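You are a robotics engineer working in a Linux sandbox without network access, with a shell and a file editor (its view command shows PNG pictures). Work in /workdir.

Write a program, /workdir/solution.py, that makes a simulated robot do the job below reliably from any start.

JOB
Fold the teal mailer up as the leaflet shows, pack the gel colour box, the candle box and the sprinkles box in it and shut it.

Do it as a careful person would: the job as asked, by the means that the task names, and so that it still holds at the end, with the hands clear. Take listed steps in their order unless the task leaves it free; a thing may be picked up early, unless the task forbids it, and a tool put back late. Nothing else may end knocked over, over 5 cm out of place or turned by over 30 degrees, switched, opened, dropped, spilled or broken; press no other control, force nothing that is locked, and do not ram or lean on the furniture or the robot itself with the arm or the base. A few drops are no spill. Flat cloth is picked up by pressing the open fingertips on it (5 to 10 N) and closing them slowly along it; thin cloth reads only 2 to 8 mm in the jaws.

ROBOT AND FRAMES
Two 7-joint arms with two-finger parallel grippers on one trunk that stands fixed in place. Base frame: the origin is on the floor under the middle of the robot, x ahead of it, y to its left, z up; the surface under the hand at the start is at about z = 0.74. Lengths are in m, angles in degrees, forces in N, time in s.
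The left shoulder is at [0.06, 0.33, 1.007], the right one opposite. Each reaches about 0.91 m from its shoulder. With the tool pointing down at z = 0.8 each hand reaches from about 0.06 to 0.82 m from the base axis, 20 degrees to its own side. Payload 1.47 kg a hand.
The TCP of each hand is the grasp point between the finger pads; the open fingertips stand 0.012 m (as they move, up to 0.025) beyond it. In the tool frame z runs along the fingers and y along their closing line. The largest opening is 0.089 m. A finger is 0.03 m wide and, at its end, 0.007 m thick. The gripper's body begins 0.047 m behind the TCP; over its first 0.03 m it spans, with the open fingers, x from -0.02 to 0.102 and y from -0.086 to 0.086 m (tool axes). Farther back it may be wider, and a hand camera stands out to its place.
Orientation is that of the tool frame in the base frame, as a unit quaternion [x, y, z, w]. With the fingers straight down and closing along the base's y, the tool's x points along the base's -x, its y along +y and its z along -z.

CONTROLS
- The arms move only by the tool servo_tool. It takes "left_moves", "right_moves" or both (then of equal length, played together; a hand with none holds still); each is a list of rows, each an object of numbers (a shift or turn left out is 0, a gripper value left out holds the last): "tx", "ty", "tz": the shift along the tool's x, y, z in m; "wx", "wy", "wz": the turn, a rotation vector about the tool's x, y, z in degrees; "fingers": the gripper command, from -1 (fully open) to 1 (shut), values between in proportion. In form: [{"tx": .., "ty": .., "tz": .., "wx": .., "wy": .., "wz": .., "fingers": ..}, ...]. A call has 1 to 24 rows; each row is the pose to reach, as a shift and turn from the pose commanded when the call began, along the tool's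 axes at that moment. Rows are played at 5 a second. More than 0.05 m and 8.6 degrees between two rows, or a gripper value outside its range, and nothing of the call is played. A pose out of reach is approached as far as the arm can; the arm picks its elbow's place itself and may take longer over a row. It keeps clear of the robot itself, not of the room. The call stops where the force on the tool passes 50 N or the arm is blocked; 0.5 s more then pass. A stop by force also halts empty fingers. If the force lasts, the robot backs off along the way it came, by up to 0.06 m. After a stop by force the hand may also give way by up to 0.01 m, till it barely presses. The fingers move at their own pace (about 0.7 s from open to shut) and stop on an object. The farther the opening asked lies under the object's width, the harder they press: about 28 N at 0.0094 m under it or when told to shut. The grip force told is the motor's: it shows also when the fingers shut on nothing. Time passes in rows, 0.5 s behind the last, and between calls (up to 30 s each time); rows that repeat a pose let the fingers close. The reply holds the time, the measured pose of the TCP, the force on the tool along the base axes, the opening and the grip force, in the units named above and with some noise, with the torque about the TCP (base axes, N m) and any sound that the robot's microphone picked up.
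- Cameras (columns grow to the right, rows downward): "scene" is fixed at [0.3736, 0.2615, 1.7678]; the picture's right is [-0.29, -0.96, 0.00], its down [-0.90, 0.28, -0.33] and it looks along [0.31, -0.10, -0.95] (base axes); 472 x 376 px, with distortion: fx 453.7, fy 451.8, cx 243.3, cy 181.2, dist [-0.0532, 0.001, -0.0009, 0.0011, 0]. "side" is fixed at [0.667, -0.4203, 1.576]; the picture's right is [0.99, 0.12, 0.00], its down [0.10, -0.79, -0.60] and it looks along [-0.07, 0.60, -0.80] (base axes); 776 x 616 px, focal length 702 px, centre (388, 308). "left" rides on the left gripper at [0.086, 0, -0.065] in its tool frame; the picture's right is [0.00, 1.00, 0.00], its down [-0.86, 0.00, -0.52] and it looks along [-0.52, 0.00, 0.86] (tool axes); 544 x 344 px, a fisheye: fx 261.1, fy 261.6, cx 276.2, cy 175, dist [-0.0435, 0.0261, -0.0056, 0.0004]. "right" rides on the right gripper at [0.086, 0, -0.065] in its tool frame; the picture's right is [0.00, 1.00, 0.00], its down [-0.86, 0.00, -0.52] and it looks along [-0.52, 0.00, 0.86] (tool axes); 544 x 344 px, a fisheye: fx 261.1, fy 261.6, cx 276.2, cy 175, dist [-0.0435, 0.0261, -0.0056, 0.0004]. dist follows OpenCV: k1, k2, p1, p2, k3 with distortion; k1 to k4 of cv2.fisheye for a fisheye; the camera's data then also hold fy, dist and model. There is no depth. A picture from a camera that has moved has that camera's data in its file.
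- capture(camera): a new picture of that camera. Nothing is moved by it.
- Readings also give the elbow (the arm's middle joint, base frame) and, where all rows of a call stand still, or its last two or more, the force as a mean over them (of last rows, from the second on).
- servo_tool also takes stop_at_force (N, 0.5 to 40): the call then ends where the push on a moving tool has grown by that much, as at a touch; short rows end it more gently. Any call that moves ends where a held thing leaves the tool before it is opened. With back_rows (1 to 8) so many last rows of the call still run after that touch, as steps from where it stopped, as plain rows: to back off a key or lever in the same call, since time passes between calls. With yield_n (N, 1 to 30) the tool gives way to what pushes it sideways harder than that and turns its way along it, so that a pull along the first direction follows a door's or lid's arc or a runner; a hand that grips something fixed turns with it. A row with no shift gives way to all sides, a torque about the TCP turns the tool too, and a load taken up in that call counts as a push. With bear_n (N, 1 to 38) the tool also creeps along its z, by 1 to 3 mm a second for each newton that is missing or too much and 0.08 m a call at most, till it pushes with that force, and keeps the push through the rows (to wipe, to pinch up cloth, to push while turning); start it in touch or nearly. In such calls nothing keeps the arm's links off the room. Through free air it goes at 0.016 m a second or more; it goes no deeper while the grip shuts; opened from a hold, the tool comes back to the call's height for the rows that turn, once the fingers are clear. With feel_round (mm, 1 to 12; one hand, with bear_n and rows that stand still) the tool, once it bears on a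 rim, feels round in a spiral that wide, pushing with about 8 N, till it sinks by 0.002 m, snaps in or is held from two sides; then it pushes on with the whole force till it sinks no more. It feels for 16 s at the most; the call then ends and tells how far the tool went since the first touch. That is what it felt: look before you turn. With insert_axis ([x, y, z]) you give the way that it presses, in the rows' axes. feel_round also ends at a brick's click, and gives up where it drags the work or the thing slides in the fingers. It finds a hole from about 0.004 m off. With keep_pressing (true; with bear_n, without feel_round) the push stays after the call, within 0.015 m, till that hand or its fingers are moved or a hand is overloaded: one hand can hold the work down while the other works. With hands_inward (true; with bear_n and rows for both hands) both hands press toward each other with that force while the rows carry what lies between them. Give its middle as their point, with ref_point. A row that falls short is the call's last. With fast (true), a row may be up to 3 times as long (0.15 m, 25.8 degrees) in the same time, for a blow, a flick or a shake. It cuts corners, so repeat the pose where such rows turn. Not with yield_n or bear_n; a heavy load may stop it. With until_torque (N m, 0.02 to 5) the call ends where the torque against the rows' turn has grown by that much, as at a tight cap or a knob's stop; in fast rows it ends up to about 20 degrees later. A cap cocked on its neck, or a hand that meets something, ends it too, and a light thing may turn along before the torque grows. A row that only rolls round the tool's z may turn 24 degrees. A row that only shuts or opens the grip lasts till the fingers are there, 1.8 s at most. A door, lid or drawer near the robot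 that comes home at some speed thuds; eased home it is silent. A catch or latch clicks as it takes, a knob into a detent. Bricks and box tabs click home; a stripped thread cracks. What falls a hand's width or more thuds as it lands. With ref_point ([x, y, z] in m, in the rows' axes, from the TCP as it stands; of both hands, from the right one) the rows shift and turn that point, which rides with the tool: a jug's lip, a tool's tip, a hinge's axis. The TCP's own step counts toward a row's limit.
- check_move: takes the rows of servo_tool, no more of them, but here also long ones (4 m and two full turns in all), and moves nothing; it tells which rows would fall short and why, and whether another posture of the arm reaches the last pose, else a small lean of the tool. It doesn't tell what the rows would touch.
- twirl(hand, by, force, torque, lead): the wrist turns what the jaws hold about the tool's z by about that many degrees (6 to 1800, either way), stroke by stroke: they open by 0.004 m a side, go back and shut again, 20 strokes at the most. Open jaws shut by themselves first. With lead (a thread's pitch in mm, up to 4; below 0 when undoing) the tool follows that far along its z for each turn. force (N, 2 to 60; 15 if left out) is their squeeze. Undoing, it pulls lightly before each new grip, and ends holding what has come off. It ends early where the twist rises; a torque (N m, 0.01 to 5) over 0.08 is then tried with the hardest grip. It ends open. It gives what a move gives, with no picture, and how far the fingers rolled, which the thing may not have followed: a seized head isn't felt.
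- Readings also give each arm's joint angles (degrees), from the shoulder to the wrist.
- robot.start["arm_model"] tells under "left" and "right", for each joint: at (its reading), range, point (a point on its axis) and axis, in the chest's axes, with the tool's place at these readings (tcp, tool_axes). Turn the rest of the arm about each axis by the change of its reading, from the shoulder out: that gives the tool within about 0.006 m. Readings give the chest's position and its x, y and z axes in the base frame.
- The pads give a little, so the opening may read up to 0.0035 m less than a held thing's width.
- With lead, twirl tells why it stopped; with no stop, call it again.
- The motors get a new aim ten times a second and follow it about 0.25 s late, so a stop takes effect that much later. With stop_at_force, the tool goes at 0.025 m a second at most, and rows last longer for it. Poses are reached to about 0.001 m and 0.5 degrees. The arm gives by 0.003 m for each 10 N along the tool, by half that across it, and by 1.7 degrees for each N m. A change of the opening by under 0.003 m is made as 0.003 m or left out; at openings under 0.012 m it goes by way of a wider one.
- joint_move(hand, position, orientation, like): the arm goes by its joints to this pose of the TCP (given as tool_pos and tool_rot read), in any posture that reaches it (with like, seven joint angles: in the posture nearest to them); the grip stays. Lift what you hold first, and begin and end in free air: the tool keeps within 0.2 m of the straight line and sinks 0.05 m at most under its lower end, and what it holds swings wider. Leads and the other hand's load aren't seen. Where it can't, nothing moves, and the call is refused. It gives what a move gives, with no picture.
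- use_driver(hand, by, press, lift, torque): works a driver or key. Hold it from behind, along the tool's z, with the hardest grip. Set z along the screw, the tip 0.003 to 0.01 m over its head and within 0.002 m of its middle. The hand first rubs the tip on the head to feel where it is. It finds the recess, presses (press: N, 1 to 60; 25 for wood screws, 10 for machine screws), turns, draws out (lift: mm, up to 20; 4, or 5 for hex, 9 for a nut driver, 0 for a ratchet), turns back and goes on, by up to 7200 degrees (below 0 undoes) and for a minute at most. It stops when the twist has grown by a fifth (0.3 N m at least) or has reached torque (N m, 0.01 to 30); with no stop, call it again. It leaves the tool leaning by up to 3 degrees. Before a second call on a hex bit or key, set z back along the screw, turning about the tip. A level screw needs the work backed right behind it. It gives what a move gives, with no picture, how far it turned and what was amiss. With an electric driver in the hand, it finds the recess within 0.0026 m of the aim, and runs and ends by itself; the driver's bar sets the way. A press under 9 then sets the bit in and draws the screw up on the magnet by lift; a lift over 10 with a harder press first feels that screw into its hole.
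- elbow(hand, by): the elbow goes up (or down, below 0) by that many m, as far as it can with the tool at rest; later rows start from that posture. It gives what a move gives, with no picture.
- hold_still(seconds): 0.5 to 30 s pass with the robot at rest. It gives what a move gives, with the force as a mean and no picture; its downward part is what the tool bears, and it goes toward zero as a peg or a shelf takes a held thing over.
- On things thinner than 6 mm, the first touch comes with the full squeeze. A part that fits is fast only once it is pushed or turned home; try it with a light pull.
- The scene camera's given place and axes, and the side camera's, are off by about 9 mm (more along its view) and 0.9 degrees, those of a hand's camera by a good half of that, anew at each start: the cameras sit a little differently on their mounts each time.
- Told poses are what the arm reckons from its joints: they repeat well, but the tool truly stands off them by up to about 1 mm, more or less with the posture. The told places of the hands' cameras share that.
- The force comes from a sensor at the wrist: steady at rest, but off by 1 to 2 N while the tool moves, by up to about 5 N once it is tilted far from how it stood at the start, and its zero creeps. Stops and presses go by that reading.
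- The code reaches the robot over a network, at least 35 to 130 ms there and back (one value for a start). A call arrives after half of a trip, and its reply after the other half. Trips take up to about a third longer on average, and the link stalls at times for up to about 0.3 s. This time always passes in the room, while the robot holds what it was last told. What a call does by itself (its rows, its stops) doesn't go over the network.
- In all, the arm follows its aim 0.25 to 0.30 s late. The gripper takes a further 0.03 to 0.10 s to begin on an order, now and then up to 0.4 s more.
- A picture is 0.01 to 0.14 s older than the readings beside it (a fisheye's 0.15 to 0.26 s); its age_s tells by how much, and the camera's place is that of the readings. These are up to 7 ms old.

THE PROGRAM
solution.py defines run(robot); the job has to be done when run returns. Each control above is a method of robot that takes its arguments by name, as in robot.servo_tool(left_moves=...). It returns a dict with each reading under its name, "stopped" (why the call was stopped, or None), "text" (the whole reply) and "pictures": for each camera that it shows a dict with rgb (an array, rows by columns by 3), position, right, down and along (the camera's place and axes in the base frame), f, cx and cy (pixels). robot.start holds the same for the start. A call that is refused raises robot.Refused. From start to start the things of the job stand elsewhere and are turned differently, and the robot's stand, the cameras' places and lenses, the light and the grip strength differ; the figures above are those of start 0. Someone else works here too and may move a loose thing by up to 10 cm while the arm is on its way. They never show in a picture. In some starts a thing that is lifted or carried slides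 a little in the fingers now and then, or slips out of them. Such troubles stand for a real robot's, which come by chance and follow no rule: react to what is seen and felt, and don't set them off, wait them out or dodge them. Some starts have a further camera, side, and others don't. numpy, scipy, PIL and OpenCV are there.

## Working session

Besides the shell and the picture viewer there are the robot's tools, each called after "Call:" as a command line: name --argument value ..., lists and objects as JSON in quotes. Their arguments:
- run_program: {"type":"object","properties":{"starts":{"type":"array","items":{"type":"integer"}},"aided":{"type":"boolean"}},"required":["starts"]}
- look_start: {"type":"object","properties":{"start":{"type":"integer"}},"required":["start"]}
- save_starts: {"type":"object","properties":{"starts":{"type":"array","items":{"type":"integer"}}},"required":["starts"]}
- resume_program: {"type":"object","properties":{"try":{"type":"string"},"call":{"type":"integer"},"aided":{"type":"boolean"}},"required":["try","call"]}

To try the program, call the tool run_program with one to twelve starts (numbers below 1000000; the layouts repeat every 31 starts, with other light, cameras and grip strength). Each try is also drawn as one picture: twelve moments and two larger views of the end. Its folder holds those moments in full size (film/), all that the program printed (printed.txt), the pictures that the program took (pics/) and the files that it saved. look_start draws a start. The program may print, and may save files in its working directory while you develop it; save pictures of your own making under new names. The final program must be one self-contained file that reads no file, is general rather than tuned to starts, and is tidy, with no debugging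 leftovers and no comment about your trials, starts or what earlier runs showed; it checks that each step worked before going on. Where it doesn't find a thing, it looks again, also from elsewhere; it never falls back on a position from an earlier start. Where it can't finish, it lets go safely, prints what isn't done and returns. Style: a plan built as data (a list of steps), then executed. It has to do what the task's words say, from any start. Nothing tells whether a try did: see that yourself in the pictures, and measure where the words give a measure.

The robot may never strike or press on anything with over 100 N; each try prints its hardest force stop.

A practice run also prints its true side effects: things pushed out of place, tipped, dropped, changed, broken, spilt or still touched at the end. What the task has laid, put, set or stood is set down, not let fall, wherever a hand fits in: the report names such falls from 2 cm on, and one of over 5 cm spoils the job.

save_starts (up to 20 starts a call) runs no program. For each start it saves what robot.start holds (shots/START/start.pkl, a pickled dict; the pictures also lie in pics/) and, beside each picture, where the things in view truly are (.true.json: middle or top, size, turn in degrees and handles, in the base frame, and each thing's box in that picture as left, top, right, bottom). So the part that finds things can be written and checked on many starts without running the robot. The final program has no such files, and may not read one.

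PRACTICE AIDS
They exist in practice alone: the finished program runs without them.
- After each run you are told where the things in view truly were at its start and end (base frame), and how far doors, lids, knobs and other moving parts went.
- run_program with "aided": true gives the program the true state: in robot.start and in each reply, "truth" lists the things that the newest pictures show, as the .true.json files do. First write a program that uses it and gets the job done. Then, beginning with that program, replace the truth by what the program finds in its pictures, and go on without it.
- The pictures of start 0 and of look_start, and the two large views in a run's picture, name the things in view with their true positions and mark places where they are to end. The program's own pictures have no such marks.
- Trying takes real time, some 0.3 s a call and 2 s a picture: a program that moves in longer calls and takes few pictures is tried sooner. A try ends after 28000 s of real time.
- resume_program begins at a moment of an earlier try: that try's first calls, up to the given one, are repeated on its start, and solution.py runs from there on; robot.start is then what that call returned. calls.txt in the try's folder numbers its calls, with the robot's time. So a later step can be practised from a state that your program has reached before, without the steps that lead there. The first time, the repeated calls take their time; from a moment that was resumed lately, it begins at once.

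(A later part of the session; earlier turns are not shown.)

```bash
cd /workdir; sed -n 420,900p solution.py
```

```text
        require(wooden.sum() > 200, f"the {self.name} camera does not show the table")
        return np.median(colours[wooden], axis=0)

    def classify(self, tint):
        """Balance the colours by the table's tint, and mark teal card and bare wood."""
        self.balanced = cv2.GaussianBlur(self.rgb, (0, 0), 0.6) * np.float32(WOOD / tint)
        red, green, blue = np.moveaxis(self.balanced, -1, 0)
        self.contrast = green - red
        self.teal = (green > 1.25 * red + 0.015) & (blue > 1.1 * red)
        self.wood = (green < 0.9 * red) & (green > 0.68 * red) & (blue < 0.76 * red) & (blue > 0.38 * red) & (red > 0.2)
        self.merit = np.float32(self.teal) - self.wood


class Eyes:
    """The cameras that every start has, with the tint and the mounting error of each."""

    CAMERAS = "scene", "left", "right"

    def __init__(self, robot):
        self.robot, self.tints = robot, {}
        self.mounts = {name: np.zeros(6) for name in self.CAMERAS}

    def shoot(self, cameras=CAMERAS):
        time.sleep(0.3)  # a picture is older than the pose that comes with it
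        return [View(name, self.robot.capture(camera=name)["pictures"][name]) for name in cameras]

    def learn_tints(self, views):
        self.tints = {name: np.median([view.table_tint() for view in views if view.name == name], axis=0)
                      for name in self.CAMERAS}

    def develop(self, views):
        for view in views:
            view.correct(self.mounts[view.name])
            view.classify(self.tints[view.name])
        return views

    def views(self, cameras=CAMERAS):
        return self.develop(self.shoot(cameras))


def sample(image, pixels):
    """The image's values at these pixel places, interpolated, and 0 outside it."""
    if image.ndim == 3:
        return np.stack([sample(image[..., channel], pixels) for channel in range(3)], -1)
    return map_coordinates(np.float32(image), [pixels[..., 1], pixels[..., 0]], order=1)


def facing(view, points, normals):
    """Points in the middle of the card, moved onto the face that the camera sees."""
    return points + CARD / 2 * normals * np.sign(np.sum((view.position - points) * normals, axis=1))[:, None]


def cover(view, pixels):
    """The part of the picture that the mailer covers, given the pixels of its edge points."""
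    covered = np.zeros(view.teal.shape, np.uint8)
    for i in range(len(PANELS)):
        cv2.fillPoly(covered, [np.int32(pixels[SHAPE.panel == i] * 8)], 1, shift=3)
    return covered


def silhouette(view, frame, angles):
    """The edge points on the mailer's outline in this view: number, pixel, outward direction and pixels per mm."""
    points, ways, normals = SHAPE.place(frame, angles)
    points = facing(view, points, normals)
    pixels = view.project(points)
    along = view.project(points + ways) - pixels
    out = along[:, ::-1] * [1, -1] / (np.linalg.norm(along, axis=1, keepdims=True) + 1e-9)
    covered = cover(view, pixels)
    side = sample(covered, pixels - 2.5 * out) - sample(covered, pixels + 2.5 * out)
    in_view = np.all((pixels > 4) & (pixels < np.array(covered.shape[::-1]) - 5), axis=1)
    on = np.flatnonzero((np.abs(side) > 0.9) & in_view)
    scale = view.focal[0] / np.linalg.norm(points[on] - view.position, axis=1)
    return on, pixels[on], out[on] * np.sign(side[on])[:, None], scale


def match_edges(view, frame, angles, reach):
    """For the outline's points, the nearest place within `reach` mm where teal gives way to wood."""
    on, pixels, out, scale = silhouette(view, frame, angles)
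    steps = np.arange(-60, 61)
    lines = pixels[:, None] + steps[:, None] * out[:, None]
    teal, wood = sample(view.teal, lines) > 0.5, sample(view.wood, lines) > 0.5
    beyond = np.minimum(np.arange(len(steps)) + np.int32(3.5 + CARD * scale)[:, None], len(steps) - 1)
    edges = teal & np.roll(teal, 2, axis=1) & ~np.roll(teal, -1, axis=1) & np.take_along_axis(wood, beyond, axis=1)
    distance = np.where(edges, np.abs(steps + 0.5), np.inf)
    found = distance.min(axis=1, initial=np.inf) < np.minimum(1.5 + reach * scale, 48)
    on, out, scale = on[found], out[found], scale[found]
    rough = pixels[found] + (steps[distance[found].argmin(axis=1)] + 0.5)[:, None] * out
    across = sample(view.contrast, rough[:, None] + np.linspace(-2.5, 2.5, 11)[:, None] * out[:, None])
    share = np.clip((across - across[:, -1:]) / np.maximum(across[:, :1] - across[:, -1:], 1e-3), 0, 1)
    return on, rough + (share.sum(axis=1) / 2 - 2.75)[:, None] * out, out, scale


def agreement(views, frame, angles):
    """The share of the visible outline that the pictures bear out."""
    good = bad = 0
    for view in views:
        _, pixels, out, scale = silhouette(view, frame, angles)
        step = (1.5 + 3 * scale)[:, None] * out
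        good += np.sum(sample(view.teal, pixels - step) * sample(view.wood, pixels + 1.5 * step) > 0.5)
        bad += np.sum(sample(view.wood, pixels - step) + sample(view.teal, pixels + step) > 0.5)
    return good / max(good + bad, 80)


def fit(views, frame, angles, doubts, reach, mounts=None):
    """Fit the mailer's place and the folds named in `doubts` to its outline in the views.

    `doubts` tells how far each value may be off. With `mounts`, the cameras' mounting errors are
    fitted as well, and updated there. The result is the frame and the folds.
    """
    names = list(doubts)
    known = {"x": frame.origin[0], "y": frame.origin[1], "yaw": frame.yaw, **angles}
    cameras = list(mounts or ())
    prior = np.r_[[known.get(name, 0) for name in names], np.zeros(6 * len(cameras))]
    spread = np.concatenate([list(doubts.values())] + [MOUNT_DOUBT] * len(cameras))
    values = np.concatenate([prior[:len(names)]] + [mounts[camera] for camera in cameras])

    def unpack(values):
        for i, camera in enumerate(cameras):
            mounts[camera] = values[len(names) + 6 * i:][:6]
        for view in views if cameras else ():
            view.correct(mounts[view.name])
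        state = {**known, **dict(zip(names, values))}
        return Frame(state.pop("x"), state.pop("y"), state.pop("yaw")), state

    def misses(values, matches):
        points, _, normals = SHAPE.place(*unpack(values))
        return np.concatenate([np.sum((view.project(facing(view, points[on], normals[on])) - edge) * out, axis=1)
                               / np.hypot(0.5, 0.6 * scale) for view, (on, edge, out, scale) in zip(views, matches)])

    for span in np.r_[reach, np.geomspace(reach, 2, 8), 2]:
        matches = [match_edges(view, *unpack(values), span) for view in views]
        miss = misses(values, matches)
        slopes = np.array([misses(values + 0.05 * step, matches) - miss for step in np.eye(len(values))]).T / 0.05
        change = np.zeros(len(values))
        for _ in range(4):
            weights = 0.25 / (1 + ((miss + slopes @ change) / (0.5 * span + 0.5)) ** 2)
            change = np.linalg.solve(slopes.T * weights @ slopes + np.diag(spread ** -2.0),
                                     (prior - values) / spread ** 2 - slopes.T @ (weights * miss))
        values = values + change
    return unpack(values)


def search(views, frame, angles, distance, turn):
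    """The place within this distance and turn of `frame` where the mailer best covers the teal in the views."""
    inside = SHAPE.inside(angles)
    shifts = np.stack(np.meshgrid(*[np.linspace(-distance, distance, 25)] * 2, [0]), -1).reshape(-1, 1, 3)
    options = []
    for yaw in frame.yaw + np.arange(-turn, turn + 1, 6):
        points = Frame(*frame.origin[:2], yaw).to_base(inside) + shifts
        score = sum(sample(view.merit, view.project(points)).mean(axis=1) for view in views)
        options.append((score.max(), *(frame.origin + shifts[score.argmax(), 0])[:2], yaw))
    return Frame(*max(options)[1:])


def scan(views, frame, angles, fold):
    """The angle of one fold at which the mailer best covers the teal; a hidden fold keeps its angle."""
    guess = angles.get(fold, 0)
    middle = SHAPE.place(frame, angles)[0][SHAPE.panel == list(PANELS).index(fold)].mean(axis=0)
    pixel_areas = [np.sum((middle - view.position) ** 2) / view.focal[0] ** 2 for view in views]

    def merit(angle):
        points = SHAPE.place(frame, {**angles, fold: angle})[0]
        return sum(area * np.sum(view.merit * cover(view, view.project(points)))
                   for view, area in zip(views, pixel_areas)) - 10 * abs(angle - guess)

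    return max(np.arange(wrap(guess, 5) - 15, 105, 5), key=merit)


def track(views, frame, angles, changed, fixed):
    """Follow the mailer from a guess: how well the result agrees with the views, its frame and its folds."""
    for scanned in ((), changed) if changed else ((),):
        for fold in scanned:
            angles = {**angles, fold: scan(views, frame, angles, fold)}
        loose = {fold: 5 for fold, angle in angles.items() if angle and fold not in fixed}
        frame, fitted = fit(views, frame, angles, {"x": 8, "y": 8, "yaw": 3, **loose}, 14)
    return agreement(views, frame, fitted), frame, fitted


# ------------------------------------------------------------------------------- small boxes

Item = namedtuple("Item", "length width height colour")
ITEMS = {
    "gel colour box": Item(95, 50, 18, "white"),
    "candle box": Item(90, 46, 19, "yellow"),
    "sprinkles box": Item(80, 52, 20, "pink"),
}
BOARD = 8.0


def print_colours(view):
    """Where the picture is white, yellow and pink."""
    red, green, blue = np.moveaxis(view.balanced, -1, 0)
    yellow = (blue < 0.68 * green) & (green - blue > 2.1 * (red - green)) & (green < 1.1 * red) & (red > 0.3)
    pink = (red > 1.15 * green) & (blue > green) & (blue < red) & (red > 0.3)
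    white = (blue > 0.84 * green) & (green > 0.9 * red) & (green < 1.15 * red) & (green > 0.5)
    return {"white": white, "yellow": yellow, "pink": pink}


def patches(view, colour):
    """The convex outlines of the patches of this colour, each with and without the glare beside it."""
    colours = print_colours(view)
    others = np.any([mask for name, mask in colours.items() if name not in (colour, "white")], axis=0)
    brightness = view.balanced[..., 1]
    masks = ([colours[colour] & (brightness > least) for least in (0.5, 0.65, 0.85)] if colour == "white"
             else [colours[colour], colours[colour] | (brightness > 0.85) & ~view.wood])
    for mask in masks:
        mask = cv2.morphologyEx(np.uint8(mask), cv2.MORPH_OPEN, np.ones((3, 3)))
        mask = cv2.morphologyEx(mask, cv2.MORPH_CLOSE, np.ones((7, 7)))
        for contour in cv2.findContours(mask, cv2.RETR_EXTERNAL, cv2.CHAIN_APPROX_SIMPLE)[0]:
            hull = cv2.convexHull(contour)[:, 0]
            if cv2.contourArea(hull) > 400:
                within = cv2.fillConvexPoly(np.zeros_like(mask), hull, 1) > 0
                if colours[colour][within].mean() > max(0.25, 3 * others[within].mean()):
                    yield hull


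def box_edges(item):
    """Points along the upper and lower edges of a small box."""
    corners = mirrored([(item.length / 2, -item.width / 2), (item.length / 2, item.width / 2)], 0)
    ring = np.r_[corners, trace(corners, 20)[0]]
    return np.concatenate([np.c_[ring, np.full(len(ring), z)] for z in (0, item.height)])


def locate(view, item, foot, near, distance):
    """Where the box lies within this distance of `near`, given the height of its underside; None if it is not seen."""
    offsets = np.stack(np.meshgrid(*[np.linspace(-distance, distance, 61)] * 2, [0]), -1).reshape(-1, 3)
    spots = [*near[:2], TABLE + foot + item.height] + offsets
    pixels, edges = view.project(spots), box_edges(item) + foot * Z
    ways = np.array(cos_sin(np.arange(0, 360, 10)))
    best, least = None, 2.5

    def misses(place, hull):
        scale = view.focal[0] / np.linalg.norm(Frame(*place).to_base(foot * Z) - view.position)
        gaps = (view.project(Frame(*place).to_base(edges)) @ ways).max(axis=0) - (hull @ ways).max(axis=0)
        return (gaps - np.clip(gaps.mean(), -1.5, 1.5)) / scale

    for hull in patches(view, item.colour):
        nearest = np.linalg.norm(pixels - (hull.min(axis=0) + hull.max(axis=0)) / 2, axis=1).argmin()
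        if cv2.pointPolygonTest(hull, tuple(pixels[nearest]), False) < 0:
            continue
        guess = min(([*spots[nearest, :2], yaw] for yaw in range(0, 180, 15)),
                    key=lambda place: np.abs(misses(place, hull)).mean())
        if np.abs(misses(guess, hull)).mean() < 14:
            result = least_squares(misses, guess, args=(hull,), loss="soft_l1")
            if np.abs(result.fun).mean() < least:
                best, least = Frame(*result.x), np.abs(result.fun).mean()
    return best


def footing(view, item, place):
    """The height of what the box lies on, by what shows round it: the table, the mailer or the board."""
    ring = view.project(place.to_base(box_edges(item) * [1.2, 1.4, 0] + BOARD / 2 * Z))
    if sample(view.teal, ring).mean() > 0.5:
        return CARD
    return 0 if sample(view.wood, ring).mean() > 0.75 else BOARD


def room_wanted(view, item, place, foot):
    """How far the box has to go across its width for a finger to fit between it and its neighbour."""
    for other in ITEMS.values():
        neighbour = other != item and locate(view, other, foot, place.origin, 130)
        if neighbour:
            along, across, _ = place.to_local(neighbour.to_base(box_edges(other))).T
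            gap = np.abs(across[np.abs(along) < 25]).min(initial=np.inf) - item.width / 2
            if gap < 25:
                return np.sign(across.mean()) * (gap - 36)
    return 0


# ------------------------------------------------------------------------- room on the table

class Room:
    """The table's front edge, and how far each spot is from the other things on the table."""

    CORNER, CELL = np.array([100, -500]), 4

    def __init__(self, views, frame):
        x, y = np.meshgrid(self.CORNER[0] + self.CELL * np.arange(230), self.CORNER[1] + self.CELL * np.arange(320))
        spots = np.stack([x, y, np.full(x.shape, TABLE)], -1)
        redness = [-sample(view.contrast, view.project(spots[100:250])) for view in views]
        rises = np.median(np.diff(redness), axis=1).sum(axis=0)
        self.edge = x[0, 20 + np.convolve(rises, [1, 2, 1], "same")[20:85].argmax()] + self.CELL / 2
        free = np.zeros(x.shape, np.uint8)
        outline = self.cells(SHAPE.place(frame, {})[0])
        for i in range(len(PANELS)):
            cv2.fillPoly(free, [np.int32(outline[SHAPE.panel == i])], 1)
        seen_bare = sum(sample(cv2.erode(np.uint8(view.wood), np.ones((3, 3))), view.project(spots)) for view in views)
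        free |= cv2.morphologyEx(np.uint8(seen_bare > 1.5), cv2.MORPH_OPEN, np.ones((3, 3)))
        free = cv2.morphologyEx(free | (x < self.edge + 10), cv2.MORPH_CLOSE, np.ones((5, 5)))
        outside, inside = (cv2.distanceTransform(mask, cv2.DIST_L2, 5) for mask in (free, 1 - free))
        self.clearance = self.CELL * (outside - inside)

    def cells(self, points):
        return (points[..., :2] - self.CORNER) / self.CELL

    def crowding(self, frames, footprint):
        """By how much the footprint comes too near other things, at the worst of these places."""
        points = np.concatenate([frame.to_base(footprint) for frame in frames])
        return max(0, 15 - sample(self.clearance, self.cells(points)).min())

    def choose(self, options, footprint):
        """The best of these (frame, drawback) pairs that has room for the footprint."""
        return min(options, key=lambda option: option[1] + 10 * self.crowding([option[0]], footprint))[0]

    def path(self, start, goal, footprint):
        """Places on the way from `start` to `goal`, bowed aside as far as is needed to pass other things."""
        def bowed(bow):
            return [Frame(*(start.origin + f * (goal.origin - start.origin))[:2] + np.sin(np.pi * f) * np.array(bow),
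                          start.yaw + f * wrap(goal.yaw - start.yaw)) for f in np.linspace(0.1, 1, 10)]

        def drawback(bow):
            frames = bowed(bow)
            overhang = max(0, self.edge + 90 - min(frame.origin[0] for frame in frames))
            return np.hypot(*bow) + 10 * (self.crowding(frames, footprint) + overhang)

        return bowed(min(((dx, dy) for dx in range(-80, 81, 20) for dy in range(-80, 81, 20)), key=drawback))


# ----------------------------------------------------------------------- handling the mailer

HOLDING = attitude(-Y, front=8)

SURVEY = [  # where the two hands look from: x, y, height and the heading of the camera
    ((340, 330, 190, -150), (330, -90, 250, 170)),
    ((560, 360, 240, 25), (550, -40, 170, -20)),
    ((400, 420, 250, 120), (440, -110, 240, -100)),
]


def overhead(x, y, height, heading):
    return BASE.pose([x, y, height], attitude(rot(Z, heading) @ X), OPEN)


class Bench:
    """What is known of the mailer, and the moves that many steps share."""

    def __init__(self, robot):
        self.arms, self.eyes = Arms(robot), Eyes(robot)
        self.frame = self.room = self.holder = None
        self.angles, self.locked = {}, set()

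    def angle(self, *fold):
        return self.angles.get(fold if len(fold) > 1 else fold[0], 0)

    def look(self, *changed):
        """Bring the mailer's place and folds up to date, and tell how far it has moved."""
        views, before = self.eyes.views(), self.frame
        result = track(views, before, self.angles, changed, self.locked)
        if result[0] < 0.8:
            elsewhere = track(views, search(views, before, self.angles, 130, 42), self.angles, changed, self.locked)
            result = elsewhere if elsewhere[0] > result[0] + 0.1 else result
        require(result[0] > 0.5, "the mailer does not look as it should")
        _, self.frame, self.angles = result
        return np.linalg.norm(self.frame.origin - before.origin) + 2 * abs(wrap(self.frame.yaw - before.yaw))

    def confirm(self, fold, expected, least):
        """Check by sight that a fold has stayed."""
        self.angles[fold] = expected
        self.look(fold)
        require(self.angles[fold] >= least, f"the fold {fold} stands at only {self.angles[fold]:.0f} degrees")

    def at(self, *args):
        return self.frame.pose(*args)

    def go(self, side, way, **pace):
        self.arms.move({side: way}, **pace)

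    def beside(self, pose, by):
        return shifted(pose, self.frame.R @ by)

    def raised(self, side, by, width=None):
        return shifted(self.arms.aim[side], self.frame.R @ by, width)

    def behind(self, panel, point, angles, R):
        """The pose that touches the outer face of `panel`, at this point of the flat blank, under these folds."""
        turn, shift = folded({**self.angles, **angles})[panel]
        return self.frame.touching(turn @ [*point, CARD / 2] + shift, -turn[:, 2], R)

    def outward(self, side, point):
        """The level direction from a shoulder to a point."""
        return unit((point - self.arms.chain[side].points[0]) * [1, 1, 0])

    def approach(self, side, way, looking=True, **pace):
        """Follow `way()` to just short of the mailer, and anew if the mailer then turns out to stand elsewhere."""
        for _ in range(3):
            self.go(side, way(), **pace)
            self.arms.tare(side)
            if not looking or self.look() < 10:
                return
        raise Failed("the mailer does not stay in place")

    def press_harder(self, side, force, lean=0):
        """Shift the aim of a hand that is in touch, so that it presses straight down with this force."""
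        aim = shifted(self.arms.aim[side], -self.arms.give(side, force * Z - self.arms.force(side)))
        self.go(side, [self.frame.turned(aim, self.frame.to_local(aim.p), Y, lean)] * 3, step=4)

    def bear_down(self, side, touch, force):
        """From just above `touch`, press straight down there and stay."""
        self.go(side, [touch] + [shifted(touch, -self.arms.give(side, force * Z) - Z)] * 3, step=7)
        for _ in range(5):
            if abs(self.arms.force(side)[2] - force) < 0.2 * force:
                return
            self.press_harder(side, force)
        require(self.arms.force(side)[2] > 0.6 * force, "the hand did not come to bear on the mailer")

    def pin(self, side, spot, R, force, over=100, looking=True):
        """Pin the card to the table at `spot`, coming over from where the hand is at this height."""
        def touch(height):
            return shifted(self.frame.touching(np.r_[spot, CARD / 2], Z, R), height * Z)

        self.approach(side, lambda: [self.raised(side, max(0, touch(over).p[2] - self.arms.aim[side].p[2]) * Z),
                                     touch(over), touch(22)], looking)
        self.bear_down(side, touch(0), force)
        require(self.arms.measured(side).p[2] < touch(6).p[2], "the card does not lie on the table")
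        self.holder = side

    def pinch(self, side, grip, thickness):
        self.go(side, [grip] * 3, step=20)
        require(abs(self.arms.width(side) - thickness) < 0.6 * thickness, "the fingers missed the card")

    def clamp(self, side, y, z, thickness, R=HOLDING):
        """Pinch what stands upright at this side of the floor, from above."""
        self.approach(side, lambda: backed(self.at([side * 105, y, z], R, 50), 95 - z))
        self.go(side, [backed(self.at([side * 105, y, z], R, 40), depth) for depth in (80 - z, 0)], step=20)
        self.pinch(side, self.at([side * 105, y, z], R), thickness)
        self.holder = side

    def let_go(self, side):
        here = self.arms.measured(side)._replace(width=35)
        self.go(side, [here._replace(width=self.arms.aim[side].width), here, here, backed(here, 85)])
        if self.holder == side:
            self.holder = None

    def turn_hand(self, side, R):
        """Go up and aside into free air and take a new attitude there, in the arm's plain posture."""
        aim = self.arms.aim[side]
        aside = self.at([side * 290, -20, 200], attitude(aim.R[:, 0] @ self.frame.R * [1, 1, 0]), aim.width)
        for way in ([shifted(aim, max(0, aside.p[2] - aim.p[2]) * Z), aside], aside):
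            with suppress(OutOfReach):
                self.go(side, way)
                break
        self.arms.travel(side, aside._replace(R=self.frame.R @ R))

    def straighten(self, side, pose):
        """Go to an upright pose in free air, and set the arm right if its wrist has flipped over."""
        with suppress(OutOfReach):
            self.go(side, pose)
        if self.arms.read(side, "joint angles")[5] < 0:
            self.turn_hand(side, self.frame.R.T @ pose.R)
            self.go(side, pose)

    def footprint(self):
        """The low parts of the mailer, with room for a finger beside each side wall that is still to be raised."""
        points = SHAPE.place(BASE, self.angles)[0][::2] - BASE.origin
        fingers = [(side * 272, y, 0) for side in HAND for y in (-30, 0, 30) if ("outer", side) not in self.locked]
        return np.array([*points[points[:, 2] < 40], *fingers])

    def room_near(self, x, y, yaw, also=(), farthest=310):
        """The nearest place that has room for the mailer, and for these further points of its frame."""
        options = [(Frame(x + dx, y + dy, yaw), abs(dx) + abs(dy) / 2)
                   for dx in range(-30, 31, 10) for dy in range(-30, farthest - y + 1, 10)]
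        return self.room.choose(options, np.array([*self.footprint(), *also]))

    def slide(self, side, goal):
        """Take the mailer, which this hand has hold of, over the table to `goal`."""
        path = self.room.path(self.frame, goal, self.footprint())
        self.go(side, [self.frame.carried(self.arms.aim[side], frame) for frame in path], step=20, turn=5)
        self.frame = goal

    def withdraw(self):
        """Let go of everything without dropping it, and take both hands up and aside."""
        order = sorted(HAND, key=lambda side: (side == self.holder, np.linalg.norm(self.arms.read(side, "force"))))
        self.holder = None
        for side in order:
            with suppress(Failed, self.arms.robot.Refused):
                self.go(side, self.arms.measured(side)._replace(width=self.arms.aim[side].width))
                width = self.arms.width(side)
                for _ in range(3 * (width > max(40, self.arms.aim[side].width + 5))):
                    if self.arms.feel(side, shifted(self.arms.aim[side], -65 * Z), 3):
                        break
                here = self.arms.aim[side]._replace(width=min(OPEN, width + 14) if width > 1.5 else 0)
```

```bash
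cd /workdir; sed -n 900,1200p solution.py
```

```text
                here = self.arms.aim[side]._replace(width=min(OPEN, width + 14) if width > 1.5 else 0)
                low = here.p[2] < TABLE + 190
                self.go(side, [here, here, backed(here, 90 * low)], step=20)
        for side in HAND if self.frame else ():
            with suppress(Failed, self.arms.robot.Refused):
                self.turn_hand(side, attitude())

    def view_from(self, side, height, lean):
        self.turn_hand(side, attitude(side * X))
        self.go(side, self.at([side * 205, 0, height], attitude(side * X, right=side * lean), OPEN))

    def take_stock(self):
        """See anew, from both sides, where the mailer is and how all its folds stand."""
        for side in HAND:
            self.view_from(side, 160, 22)
        self.look(*(fold for fold in PANELS if fold != "floor" and fold not in self.locked))
        for side in HAND:
            self.turn_hand(side, attitude())


# ------------------------------------------------------------------------------------- steps

FRONT_WALL, BACK_WALL = ("wall", FRONT), ("wall", BACK)
TILTED, PRESSING, TUCKING = attitude(front=20), attitude(right=-12), attitude(right=60, front=25)
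WALL = 9.5  # the thickness of a locked side wall
WING_GAP = 88.5  # from this far off the middle, the tray has to stay empty for the lid's wings
GRIP_HEIGHT = 7.5  # of the fingertips over the underside of a small box
ELBOW_ROOM = [(205, 0, 0), (205, 90, 0)]  # to be free beside the tray while the hand fetches the boxes
LOOKOUTS = [(440, -140), (480, -300), (600, -150), (380, -40)]


class Job(Bench):
    def survey(self):
        """Find the flat blank, and use it to learn how the cameras sit on their mounts."""
        stops = []
        for stands in SURVEY:
            for side, stand in zip(HAND, stands):
                self.arms.travel(side, overhead(*stand))
            stops.append(self.eyes.shoot())
        views = sum(stops, [])
        self.eyes.learn_tints(views)
        self.eyes.develop(views)
        rough = search(views, search(stops[-1], Frame(520, 170, -90), {}, 240, 180), {}, 30, 12)
        frame, _ = fit(views, rough, {}, {"x": 20, "y": 20, "yaw": 8}, 30, self.eyes.mounts)
        require(all(agreement(stop, frame, {}) > 0.85 for stop in stops), "the flat mailer was not found")
        self.frame, self.room = frame, Room(views, frame)

    # The front and back walls

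    def pry_side(self, side, front):
        """Lift the free edge of a side wall by friction and bend it till it stays up."""
        R = attitude(right=6.5 * side, front=front)
        outer = int(np.sign(R[0, 1])) * side

        def pad(x, z):
            return self.at([side * x, -14 * bool(front), z], R, 72, outer, -bool(front))

        if self.angle("inner", side) > 18:
            return
        self.approach(side, lambda: pad(259, 60))
        self.go(side, pad(259, 8))
        self.arms.tare(side)
        for z in (-0.5, -1.5, -2.5):
            self.go(side, pad(258, z), step=4)
            if self.arms.force(side)[2] > 2.5:
                break
        for radius in np.arange(69, 62, -1.5):
            self.go(side, pad(176 + radius, z), step=3)
            if side * self.frame.R[:, 0] @ self.arms.force(side) > 6.5:
                break
        self.go(side, [pad(176 + radius * c, z + 69.5 * s) for c, s in map(cos_sin, range(4, 77, 8))])
        self.go(side, [pad(196, 86), pad(262, 86)])
        self.angles["top", side] = 4
        self.confirm(("inner", side), 29, 18)

    def take_handle(self):
        """Bend up the left inner wall, sweep it upright with one pad and pinch it."""
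        if self.angle(BACK_WALL) > 25:
            return
        away = self.outward(RIGHT, self.frame.to_base([70, 0, 0]))
        aside = np.interp(self.frame.yaw, [-20, 20], [0, 1])
        R = rot(X, 34 * aside) @ rot(np.cross(away, Z), 20 * (1 - aside)) @ attitude(away)
        self.arms.travel(LEFT, self.at([-215, 0, 110], attitude(), OPEN))
        self.pin(RIGHT, [70, 0], self.frame.R.T @ R, 24)
        self.pry_side(LEFT, 0)
        R = attitude()
        sweep = [(260, 86), (260, 7), (246, 7), (240, 20), (231, 30), (215, 38), (195, 40)]
        self.go(LEFT, [self.at([-x, 0, z], R, 80 if x > 220 else 60, -1) for x, z in sweep]
                + [self.at([-181.5, 0, 40], R, width) for width in (24, 12)], step=30)
        self.pinch(LEFT, self.at([-181.5, 0, 40], R), CARD)
        self.angles.update({("outer", LEFT): 7, ("top", LEFT): 18, ("inner", LEFT): 65})
        self.go(RIGHT, [self.raised(RIGHT, 100 * Z), BASE.pose([520, -130, 150], attitude(X))])
        self.holder = LEFT

    def drag(self):
        """Bring the blank, by its handle, to where both hands can work on it."""
        if self.angle(BACK_WALL) > 25:
            return
        self.look()
        options = [(Frame(x, y, -90 - max(0, x + 0.28 * y - 530) / 6),
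                    abs(x - 485) + abs(y - 245) / 2 + 5 * max(0, self.room.edge + 135 - x))
                   for x in range(445, 526, 10) for y in range(125, 336, 10) if not 170 < y < 220]
        self.slide(LEFT, self.room.choose(options, self.footprint()))
        require(self.look() < 30, "the mailer did not follow the hand")

    def under_lid(self, end, angle):
        """The right hand's pose under the lid's wing, with the blank's tail turned up round a crease of the floor."""
        (c, s), radius = cos_sin(angle), 228 - end * HALF_DEPTH
        R = attitude(right=np.interp(angle, [30, 100], [75, 55]), front=np.interp(angle, [60, 100], [0, -8]))
        return self.at([114, end * HALF_DEPTH + radius * c + 16 * s, radius * s - 17 * c], R)

    def lift_tail(self):
        """Tip the blank up by its handle, and slip the right fingers under the lid."""
        if self.angle(BACK_WALL) > 25:
            return
        kinked = self.angle(FRONT_WALL) > 18
        pivot, tip = ([0, -HALF_DEPTH, 0], 22) if kinked else ([0, -134, 0], 18)
        grip, rest = self.arms.aim[LEFT], self.under_lid(FRONT, 13)
        self.arms.move({LEFT: [grip, self.frame.turned(grip, pivot, X, tip)],
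                        RIGHT: [self.beside(rest, [65, 0, 70]), self.beside(rest, [65, 0, 0])]}, step=30)
        self.go(RIGHT, rest, step=15)
        self.go(LEFT, self.frame.turned(grip, pivot, X, tip / 2), step=15)
        self.go(LEFT, [self.raised(LEFT, [0, 0, 0], 30)] + [self.raised(LEFT, [-15, 0, 0], OPEN)] * 2
                + [self.raised(LEFT, [-20, 0, 70], OPEN)])
        self.angles.update({("outer", LEFT): 0, ("top", LEFT): 6, ("inner", LEFT): 37})

    def kink_front(self):
        """Pin the front wall and lift the rest, so that the wall's edge is left standing off the table."""
        if self.angle(FRONT_WALL) > 18 or self.angle(BACK_WALL) > 25:
            return
        self.pin(LEFT, [35, -100], attitude(X), 22, looking=False)
        self.go(RIGHT, [self.under_lid(FRONT, a) for a in (25, 35, 45, 55, 65, 74)], step=30)
        self.go(RIGHT, [self.under_lid(FRONT, a) for a in (62, 50, 40, 31)], step=30)
        self.go(LEFT, self.raised(LEFT, 65 * Z), step=20)
        self.go(RIGHT, [self.under_lid(FRONT, a) for a in (20, 13)], step=20)

    def raise_back(self):
        """Push the back wall well past upright and keep it there, as the card springs back."""
        R = attitude(right=42, front=-8)

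        def push(angle):
            return self.behind(BACK_WALL, [80, 122], {BACK_WALL: angle}, R)

        if self.angle(BACK_WALL) > 25:
            start = self.under_lid(BACK, 22)
            self.go(RIGHT, [self.beside(start, [120, 0, 100]), self.beside(start, [70, 0, 0]), start])
        self.pin(LEFT, [50, -35], attitude(X, right=-5, front=6), 27, over=60, looking=False)
        self.angles.update({BACK_WALL: max(15, self.angle(BACK_WALL)), "lid": 8, ("wing", RIGHT): 10})
        self.confirm(FRONT_WALL, 30, 15)
        self.go(RIGHT, [self.under_lid(BACK, a) for a in range(30, 101, 10)])
        self.angles.update({"lid": 7, ("wing", RIGHT): 3})
        self.confirm(BACK_WALL, 95, 75)
        self.go(RIGHT, self.behind("lid", [100, 220], {BACK_WALL: 108, "lid": 3}, R), step=20)
        self.go(RIGHT, push(106), step=15)
        self.go(RIGHT, [push(a) for a in (114, 122, 129, 135, 141)])
        self.arms.wait(30)
        self.go(RIGHT, [push(a) for a in (125, 110, 95)])
        self.go(RIGHT, [self.raised(RIGHT, [10, 50, 0]), self.raised(RIGHT, [140, 50, 30]),
                        self.at([215, 20, 60], attitude(right=42))], step=30)
        self.angles["lid"] = -10
        self.confirm(BACK_WALL, 72, 60)

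    def pin_floor(self, side):
        """Let this hand take over holding the floor down."""
        if self.holder == side:
            return
        if self.holder:
            self.go(-side, [self.raised(-side, 30 * Z), self.at([-side * 200, -10, 100], attitude(right=35))]
                    if side == LEFT else [self.raised(LEFT, [0, -10, 70]), self.at([-35, -152, 80], attitude(X))])
        if side == LEFT:
            self.pin(LEFT, [-60, 0], attitude(-X, right=-5), 25)
        else:
            self.go(RIGHT, self.at([215, 10, 70], attitude(right=42)))
            self.pin(RIGHT, [82, 20], attitude(right=42), 30, over=25)

    def raise_front(self):
        R = attitude(X)

        def push(angle):
            return self.behind(FRONT_WALL, [-35, -122], {FRONT_WALL: angle}, R)

        self.approach(LEFT, lambda: self.at([-35, -152, 80], R))
        self.go(LEFT, self.at([-35, -152, 6], R))
        sweep = [(143, 6), (140, 11), (133, 23), (125, 33), (115, 42), (99, 51), (81, 55)]
        self.go(LEFT, [self.at([-35, -y, z], R) for y, z in sweep], step=12)
        self.go(LEFT, [push(a) for a in (100, 110, 120, 130, 138)])
        self.arms.wait(30)
        self.go(LEFT, [push(a) for a in (125, 110, 95)] + [self.at([-35, -100, z], R) for z in (60, 100)])
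        self.confirm(FRONT_WALL, 80, 65)

    # The ears

    def lay_handle_back(self):
        R = attitude(-X, right=-8)
        self.turn_hand(LEFT, R)
        way = [(165, 110), (165, 52), (195, 48), (212, 34), (222, 18), (226, 8)]
        self.go(LEFT, [self.at([-x, -10, z], R) for x, z in way], step=20)
        self.go(LEFT, [self.at([-215, -10, z], R) for z in (40, 100)], step=20)
        self.angles.update({("top", LEFT): 3, ("inner", LEFT): 18})
        self.look()

    def fold_ear(self, side, end):
        ear = "ear", side, end
        R = attitude(side * X, right=side * (24 if end == BACK else 12), front=24 if end == BACK else 0)

        def push(angle):
            x, y = np.interp(angle, [0, 70, 140], [161, 149, 145]), np.interp(angle, [70, 130], [107, 88])
            return self.behind(ear, [side * x, end * y], {ear: angle}, R)

        if self.angle(ear) > 72:
            return
        start = self.beside(push(0), [0, end * 14, 0])
        if end == BACK:
            self.go(side, [self.at([side * 215, 0, 100], R), self.beside(start, [side * 45, 0, 45]), start])
        else:
            self.go(side, [self.beside(start, [0, 0, 60]), start])
        self.go(side, [push(a) for a in range(0, 161, 16)])
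        self.arms.wait(3)
        self.go(side, [push(135), push(115), self.beside(push(100), [side * 25, -22 * (end == BACK), 60])], step=20)
        self.confirm(ear, 88, 72)

    # The side walls

    def pry_right(self):
        self.straighten(RIGHT, self.at([215, -60, 120], attitude(X + Y, front=15), OPEN))
        self.pry_side(RIGHT, 26)

    def pull_walls_up(self):
        """Draw the front and back walls upright with a fingertip on each right ear, and clamp the left ears."""
        R = attitude(X, front=-2)
        self.straighten(RIGHT, self.at([215, -20, 110], R, OPEN))
        self.go(RIGHT, [self.at([108, 5, z], R, OPEN) for z in (110, 88)])
        down = self.at([108, -3, 58], R, 42)
        self.go(RIGHT, [self.at([108, 5, 70], R, OPEN), down], step=4)
        self.go(RIGHT, [shifted(down, (down.p - self.arms.measured(RIGHT).p) * Z)] * 2)
        self.angles.update({FRONT_WALL: 87, BACK_WALL: 87})
        self.go(LEFT, self.raised(LEFT, 105 * Z))
        other_way_round = self.frame.origin[1] < 200  # this hold is near the ends of the wrist's roll
        self.turn_hand(LEFT, rot(Z, 35 * other_way_round) @ HOLDING)
        self.clamp(LEFT, 2, 6.2, CARD)
        self.go(RIGHT, self.raised(RIGHT, 50 * Z, OPEN))
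        self.turn_hand(RIGHT, attitude(front=17))
        self.slide(LEFT, self.room_near(535, 130 if other_way_round else 210, -103))
        self.bear_down(LEFT, self.arms.aim[LEFT], 18)

    def hold_right_wall(self):
        self.turn_hand(RIGHT, HOLDING)
        self.clamp(RIGHT, 2, 30, WALL)
        self.let_go(LEFT)
        self.turn_hand(LEFT, attitude(front=17))
        self.slide(RIGHT, self.room_near(555, 120, -97))
        self.bear_down(RIGHT, self.arms.aim[RIGHT], 18)

    def rolling(self, side, x, z, lean=0, width=0):
        """The pose with the back of the inner fingertip this far from the middle and this high."""
        turn = rot(Y, side * lean)
        return self.at([side * x, 0, z] + 7 * side * turn[:, 0], turn @ attitude(front=17), width, -side)

    def astride(self, side, inner, outer):
        """The pose with the tips of the two pads at these (distance from the middle, height)."""
        (dx, dz), (x, z) = np.subtract(outer, inner), np.add(outer, inner) / 2
        return self.at([side * x, 0, z], rot(Y, -side * np.degrees(np.arctan2(dz, dx))) @ TILTED, np.hypot(dx, dz))

    def raise_side(self, side):
        """Lift the side wall over the ears, and end with a finger on either side of it."""
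        self.look()
        for step, way in ((48, [(262, 100), (262, 10)]),
                          (15, [(247, 10), (240, 20, 5), (231, 30, 15), (215, 32, 30), (198, 28, 42), (184, 26, 45)]),
                          (15, [(174, 44, 38), (161, 62, 25)]),
                          (15, [(146, 77, 15), (122, 89, 8)]),
                          (8, [(106, 93, 0, 30), (96, 95, 0, 74), (90, 96, 25, 74), (80, 98, 47, 74)])):
            self.go(side, [self.rolling(side, *point) for point in way], step=step)
        self.go(side, [self.astride(side, (67, 93), (118, 40)), self.astride(side, (65, 87), (116, 39))], step=8)
        self.angles.update({("top", side): 14, ("inner", side): 70})
        self.confirm(("outer", side), 90, 70)

    def roll_side(self, side):
        """Close the inner wall down over the ears and press its tabs home in the floor.

        The pads keep the tabs over their slots, while the palm bears on the wall's top and rolls it inward.
        """
        def press(width):
            with suppress(Failed):
                self.go(side, self.astride(side, (97, 28), (111, 28)), step=6, turn=5)
                self.go(side, [self.at([side * 104.8, 0, 23], TILTED, width)] * 2)
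                self.go(side, [self.at([side * 104.8, 0, 12], TILTED, width)] * 2, step=4)
                self.press_harder(side, 24)
                for force, lean in ((24, 1.5), (28, 1.5), (32, 1.5), (35, 0), (38, 0), (40, 0), (41, 0)):
                    self.press_harder(side, force, -side * lean)
                    if "click" in self.arms.heard:
                        break
                for force, lean in ((28, 1.5), (32, 1.5), (35, 0)):
                    self.press_harder(side, force, -side * lean)
            return "click" in self.arms.heard

        closing = [self.astride(side, *tips) for tips in (
            ((66, 78), (114, 38)), ((68, 58), (113, 36)), ((80, 40), (112, 32)))]
        self.go(side, closing, step=6, turn=5)
        self.arms.heard, self.arms.zero[side] = "", np.zeros(3)
        if not any(map(press, (7.5, 6, 4))):
            self.go(side, closing[::-1], step=6, turn=5)
```

```bash
cd /workdir; sed -n 1200,1490p solution.py
```

```text
            self.go(side, closing[::-1], step=6, turn=5)
            raise Failed("the tabs did not click")
        self.locked |= {("outer", side), ("top", side), ("inner", side), ("ear", side, FRONT), ("ear", side, BACK)}
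        self.angles.update(dict.fromkeys(self.locked, 90))

    def set_tray(self, free=()):
        """Bring the tray near, with these points beside it free, unless it stands there."""
        self.turn_hand(LEFT, attitude(-X, right=-55))
        goal = self.room_near(480, 130, -90, free, farthest=230)
        if self.holder != RIGHT:
            self.look()
            if np.linalg.norm(goal.origin - self.frame.origin) < 30 and abs(wrap(goal.yaw - self.frame.yaw)) < 8:
                return
            self.turn_hand(RIGHT, HOLDING)
            self.clamp(RIGHT, 2, 30, WALL)
        self.go(RIGHT, self.arms.measured(RIGHT)._replace(width=0))
        self.slide(RIGHT, goal)
        self.let_go(RIGHT)

    # Packing

    def find(self, name):
        """Where a small box lies, and on what; the hand looks from one place after another."""
        item = ITEMS[name]
        for x, y in LOOKOUTS + [self.frame.to_base([0, -40, 0])[:2]]:
            self.go(RIGHT, overhead(x, y, 190, 150))
            for view in self.eyes.views(("right", "scene")):
                place = locate(view, item, BOARD, [540, -70], 420)
                if place:
                    return place, footing(view, item, place)
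        raise Failed(f"the {name} was not found")

    def grip_on(self, item, place, foot):
        R = attitude(X, right=8)
        if place.R[:, 0] @ rot(Z, 75) @ self.outward(RIGHT, place.origin) < 0:
            R = rot(Z, 180) @ R
        return place.pose([0, 0, foot + GRIP_HEIGHT], R, item.width)

    def in_tray(self, place):
        return np.all(np.abs(self.frame.to_local(place.origin)[:2]) < [80, 40])

    def draw(self, top, shift, force):
        """Slide a box with the fingertips on its top."""
        self.go(RIGHT, [shifted(top, 20 * Z)] * 4)
        self.arms.tare(RIGHT)
        self.bear_down(RIGHT, top, force)
        end = shifted(self.arms.aim[RIGHT], shift)
        self.go(RIGHT, [end, end, shifted(end, 25 * Z)], step=5)

    def pick(self, name):
        item = ITEMS[name]
        place, foot = self.find(name)
        if self.in_tray(place):
            return
        for height in (70, 35, 35, 35, 35):
            self.go(RIGHT, shifted(self.grip_on(item, place, foot), height * Z, 80))
            (view,), expected = self.eyes.views(["right"]), place.origin
            place = locate(view, item, foot, expected, 150)
            require(place, f"the {name} is no longer where it was seen")
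            foot = footing(view, item, place)
            shift = room_wanted(view, item, place, foot)
            if shift:
                R = place.R.T @ self.grip_on(item, place, foot).R
                self.draw(place.pose([0, 0, foot + item.height], R, edge=1), shift * place.R[:, 1], 7)
                place = Frame(*place.to_base(shift * Y)[:2], place.yaw)
            elif height < 70 and np.linalg.norm(place.origin - expected) < 10:
                break
        grip = self.grip_on(item, place, foot)._replace(width=item.width + 20)
        self.go(RIGHT, [shifted(grip, 35 * Z), shifted(grip, 24 * Z)])
        require(not self.arms.feel(RIGHT, grip, 7), f"the fingers met something beside the {name}")
        self.go(RIGHT, [grip._replace(width=item.width - 12)] * 3)
        require(abs(self.arms.width(RIGHT) - item.width) < 4, f"the fingers missed the {name}")

    def put_in(self, name, x):
        """Set the box down in the tray, this far to the right of the middle."""
        item, opening = ITEMS[name], self.arms.aim[RIGHT].width

        def over(x, y, z, turn=0):
            return self.at([x, y, z], rot(Z, turn) @ HOLDING, item.width)._replace(width=opening)

        if opening > item.width:
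            return
        self.go(RIGHT, [self.raised(RIGHT, 25 * Z), over(290, -15, 40, -40)], step=30, carrying=True)
        self.look()
        self.go(RIGHT, [over(190, -10, 92), over(x, 0, 92)], step=30, carrying=True)
        self.look()
        tip = self.arms.aim[RIGHT].p + tip_reach(item.width) * self.arms.aim[RIGHT].R[:, 2]
        held = locate(*self.eyes.views(["right"]), item, 92 - GRIP_HEIGHT, tip, 60)
        y = 4 - ((held.origin - tip) @ self.frame.R[:, 1] if held else 0)
        require(self.arms.width(RIGHT) > item.width - 5, f"the {name} slipped out")
        self.go(RIGHT, [over(x, y, 92), over(x, y, 42)], step=30, carrying=True)
        require(self.arms.feel(RIGHT, over(x, y, CARD), 3), "the floor of the mailer was not felt")
        self.go(RIGHT, [self.raised(RIGHT, z * Z, item.width + 5) for z in (0, 0, 30)], step=15)
        self.go(RIGHT, self.at([0, -5, 90], HOLDING, 70))

    def seen_in_tray(self, name, needed=True):
        """Where the edges of the box lie in the tray, in the mailer's frame."""
        for x in (0, -40, 40):
            self.go(RIGHT, self.at([x, -10, 130], HOLDING, OPEN))
            place = locate(*self.eyes.views(["right"]), ITEMS[name], CARD, self.frame.origin, 120)
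            if place and self.in_tray(place):
                return self.frame.to_local(place.to_base(box_edges(ITEMS[name])))
        require(not needed, f"the {name} is not in the mailer")
        return None

    def push_aside(self, name, goal):
        """Push the box on till its middle is at X = `goal`, which leaves a gap at the wall for the lid's wing."""
        side, offset = np.sign(goal), ITEMS[name].width / 2 + 7
        for _ in range(2):
            x, y, _ = self.seen_in_tray(name).mean(axis=0)
            if side * (goal - x) < 3 or side * x < -30:
                return
            start, end = x - side * (offset + 10), goal - side * offset
            self.go(RIGHT, [self.at([start, y, z], HOLDING) for z in (90, 30)])
            if not self.arms.feel(RIGHT, self.at([start, y, 15], HOLDING), 5):
                self.go(RIGHT, [self.at([x, y, 15], HOLDING) for x in (end, end, end - side * 9)], step=8)
            self.go(RIGHT, self.raised(RIGHT, 80 * Z))

    def clear_gap(self, name):
        """Draw the box back from the side wall, should it lie where the lid's wing has to go."""
        for _ in range(3):
            edges = self.seen_in_tray(name, needed=False)
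            excess = 0 if edges is None else np.abs(edges[:, 0]).max() - WING_GAP
            if excess <= 0:
                return
            x, y, _ = edges.mean(axis=0)
            top = self.at([0.8 * x, y, CARD + ITEMS[name].height], HOLDING, 0, 0, 1)
            self.go(RIGHT, [shifted(top, 75 * Z)] * 3)
            self.draw(top, -np.sign(x) * (excess + 6) * self.frame.R[:, 0], 3)
            self.go(RIGHT, shifted(top, 75 * Z))
            self.look()

    # The lid

    def pinch_lid(self):
        def grip(width=0):
            turn, shift = folded(self.angles)["lid"]
            return self.at(turn @ [-78, 222, CARD / 2] + shift, attitude(-X, right=-55), width)

        self.go(RIGHT, self.at([150, -40, 170], HOLDING))
        self.approach(LEFT, lambda: backed(grip(50), 90))
        self.go(LEFT, [backed(grip(50), 80), grip(40)], step=20)
        self.pinch(LEFT, grip(), CARD)
        self.go(LEFT, self.at([-78, HALF_DEPTH, 157], attitude(-X, right=-55)), step=5)
        self.angles["lid"] = 90 - self.angle(BACK_WALL)
        self.holder = LEFT

    def fold_flap(self):
        def push(angle):
            R = attitude(X, right=30, front=np.interp(angle, [0, 90, 165], [-3, 10, 30]))
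            return self.behind("flap", [20, 264.5 + 50], {"flap": angle}, R)

        self.turn_hand(RIGHT, attitude(X, right=30))
        self.look()
        start = self.beside(push(0), 14 * Y)
        self.go(RIGHT, [self.beside(start, [200, 10, 20]), start])
        self.go(RIGHT, [push(a) for a in range(0, 145, 12)])
        self.arms.wait(15)
        self.go(RIGHT, [push(a) for a in (125, 105, 80)] + [self.beside(push(80), [120, -20, 40])])
        self.confirm("flap", 85, 68)

    def fold_wing(self, side):
        wing = "wing", side

        def push(angle):
            R = attitude(side * X, right=side * 60, front=np.interp(angle, [0, 90, 160], [-5, 5, 25]))
            return self.behind(wing, [side * (96.3 + 47), 202], {wing: angle}, R)

        start = self.beside(push(0), 14 * Y)
        self.go(side, [self.beside(start, [side * 90, -40, 40]), self.beside(start, [side * 60, 0, 20]), start])
        self.go(side, [push(a) for a in range(0, 161, 16)])
        self.arms.wait(8)
        self.go(side, [push(a) for a in (135, 115, 95)] + [self.beside(push(95), [side * 70, 0, 20])])
        self.confirm(wing, 90, 76)

    def hold_beside_wing(self):
        R = attitude(-Y, front=20)
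        self.turn_hand(RIGHT, R)
        self.go(RIGHT, self.at([150, -60, 110], R, 50))
        self.clamp(RIGHT, -22, 30, WALL, R)
        self.let_go(LEFT)
        self.look("lid")

    def lower_lid(self):
        """Ride the crease between lid and flap down, till the wings have entered the tray."""
        def on_crease(angle, press):
            turn, shift = folded({**self.angles, "lid": angle})["lid"]
            return self.at(turn @ [-30, 264.5, CARD / 2] + shift + (CARD / 2 - press) * Z, PRESSING)

        self.turn_hand(LEFT, PRESSING)
        self.approach(LEFT, lambda: [self.beside(on_crease(0, 0), [-150, 0, 40]), on_crease(self.angle("lid"), -30)])
        start = self.angle("lid")
        self.go(LEFT, on_crease(start, -8))
        self.go(LEFT, [on_crease(a, 2) for a in np.linspace(start, max(start, 5), 4)], step=4)
        if self.holder == RIGHT:
            self.let_go(RIGHT)
            self.go(RIGHT, self.at([190, -80, 130], attitude(-Y, front=20)))
        self.turn_hand(RIGHT, TUCKING)
        self.go(LEFT, [on_crease(a, 2) for a in np.linspace(max(start, 5), 54, 11)])
        self.confirm("lid", 53, 42)

    def on_lid(self, angle, radius=35, R=PRESSING):
        return shifted(self.behind("lid", [0, 134.8 + radius], {"lid": angle}, R), -4 * Z)

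    def hold_lid(self):
        """Slide the left fingertips down to near the hinge, where they bear hard enough to steady the tray."""
        R = attitude(right=-12, front=-25)
        self.approach(LEFT, lambda: [self.on_lid(52, 130, R), self.on_lid(53, 90, R), self.on_lid(54)], step=10, turn=5)

    def tuck(self):
        """Keep the flap bent in with the right hand while the left brings its edge down behind the front wall."""
        def on_flap(lid, flap, radius):
            return self.behind("flap", [10, 264.5 + radius], {"lid": lid, "flap": flap}, TUCKING)

        lid, flap = self.angle("lid"), self.angle("flap")
        start = on_flap(lid, flap - 22, 42)
        self.go(RIGHT, [self.beside(start, [190, -20, 10]), self.beside(start, [0, -20, 10]), start])
        self.go(RIGHT, [on_flap(lid, a, 42) for a in np.linspace(flap - 10, 118, 6)])
        self.angles["flap"] = 114
        self.look()
        course = [(58, 118, 40), (62, 118, 37), (66, 117, 33), (70, 114, 28), (75, 110, 24)]
        self.arms.move({LEFT: [self.on_lid(stage[0]) for stage in course],
                        RIGHT: [on_flap(*stage) for stage in course]}, step=4)
        self.go(RIGHT, [self.raised(RIGHT, [0, -40, 5]), self.raised(RIGHT, [130, -40, 160])], step=20)
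        self.angles["lid"] = 72
        self.confirm("flap", 100, 92)

    def press_home(self):
        self.go(LEFT, self.on_lid(82), step=4)
        self.bear_down(LEFT, self.on_lid(86), 24)
        self.go(LEFT, [shifted(self.arms.measured(LEFT), height * Z, 0) for height in (0, 0, 100)], step=15)
        self.angles["flap"] = 89

    def inspect(self):
        """See from the side that the lid has stayed down."""
        self.turn_hand(RIGHT, attitude())
        self.view_from(LEFT, 100, 45)
        self.confirm("lid", 90, 84)


PLAN = [
    ("find the mailer", [(Job.survey,)]),
    ("raise the back wall", [(Job.take_handle,), (Job.drag,), (Job.lift_tail,), (Job.kink_front,), (Job.raise_back,)]),
    ("raise the front wall", [(Job.pin_floor, RIGHT), (Job.raise_front,)]),
    ("fold the left ears in", [(Job.pin_floor, RIGHT), (Job.lay_handle_back,),
                               (Job.fold_ear, LEFT, BACK), (Job.fold_ear, LEFT, FRONT)]),
    ("fold the right ears in", [(Job.pin_floor, LEFT), (Job.fold_ear, RIGHT, BACK), (Job.fold_ear, RIGHT, FRONT)]),
    ("lock the right side wall", [(Job.pin_floor, LEFT), (Job.pry_right,), (Job.pull_walls_up,),
                                  (Job.raise_side, RIGHT), (Job.roll_side, RIGHT), (Job.let_go, RIGHT)]),
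    ("lock the left side wall", [(Job.hold_right_wall,), (Job.raise_side, LEFT), (Job.roll_side, LEFT),
                                 (Job.let_go, LEFT)]),
    ("set the tray in place", [(Job.set_tray, ELBOW_ROOM)]),
    ("pack the gel colour box", [(Job.pick, "gel colour box"), (Job.put_in, "gel colour box", -24),
                                 (Job.push_aside, "gel colour box", -60)]),
    ("pack the candle box", [(Job.pick, "candle box"), (Job.put_in, "candle box", 24),
                             (Job.push_aside, "candle box", 62)]),
    ("pack the sprinkles box", [(Job.pick, "sprinkles box"), (Job.put_in, "sprinkles box", 2),
                                (Job.seen_in_tray, "sprinkles box")]),
    ("make room for the lid's wings", [(Job.clear_gap, "gel colour box"), (Job.clear_gap, "candle box")]),
    ("fold the flap and the right wing", [(Job.set_tray,), (Job.pinch_lid,), (Job.fold_flap,), (Job.fold_wing, RIGHT)]),
    ("fold the left wing", [(Job.hold_beside_wing,), (Job.fold_wing, LEFT)]),
    ("shut the lid", [(Job.lower_lid,), (Job.hold_lid,), (Job.tuck,), (Job.press_home,), (Job.inspect,)]),
]


def carry_out(job, name, steps):
    """Do one part of the plan; after a mishap let go, look again and begin that part anew."""
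    for attempt in range(3):
        try:
            if attempt and job.frame:
                job.take_stock()
            for action, *arguments in steps:
                action(job, *arguments)
            return True
        except (Failed, job.arms.robot.Refused) as trouble:
            print(f"Could not {name}: {trouble}")
            job.withdraw()
    return False


def run(robot):
    job = Job(robot)
    for number, (name, steps) in enumerate(PLAN):
        if not carry_out(job, name, steps):
            print("Not done: " + "; ".join(name for name, _ in PLAN[number:]))
            return
    print("The mailer is folded, packed and shut.")
```

```bash
cd /workdir; cmp solution.py final_v3.py && echo same; grep -n -i "truth\|open(\|imwrite\|pickle" solution.py; ls runs | tail -3
```

```text
same
070_start1034
070_start1035
070_start1036
```

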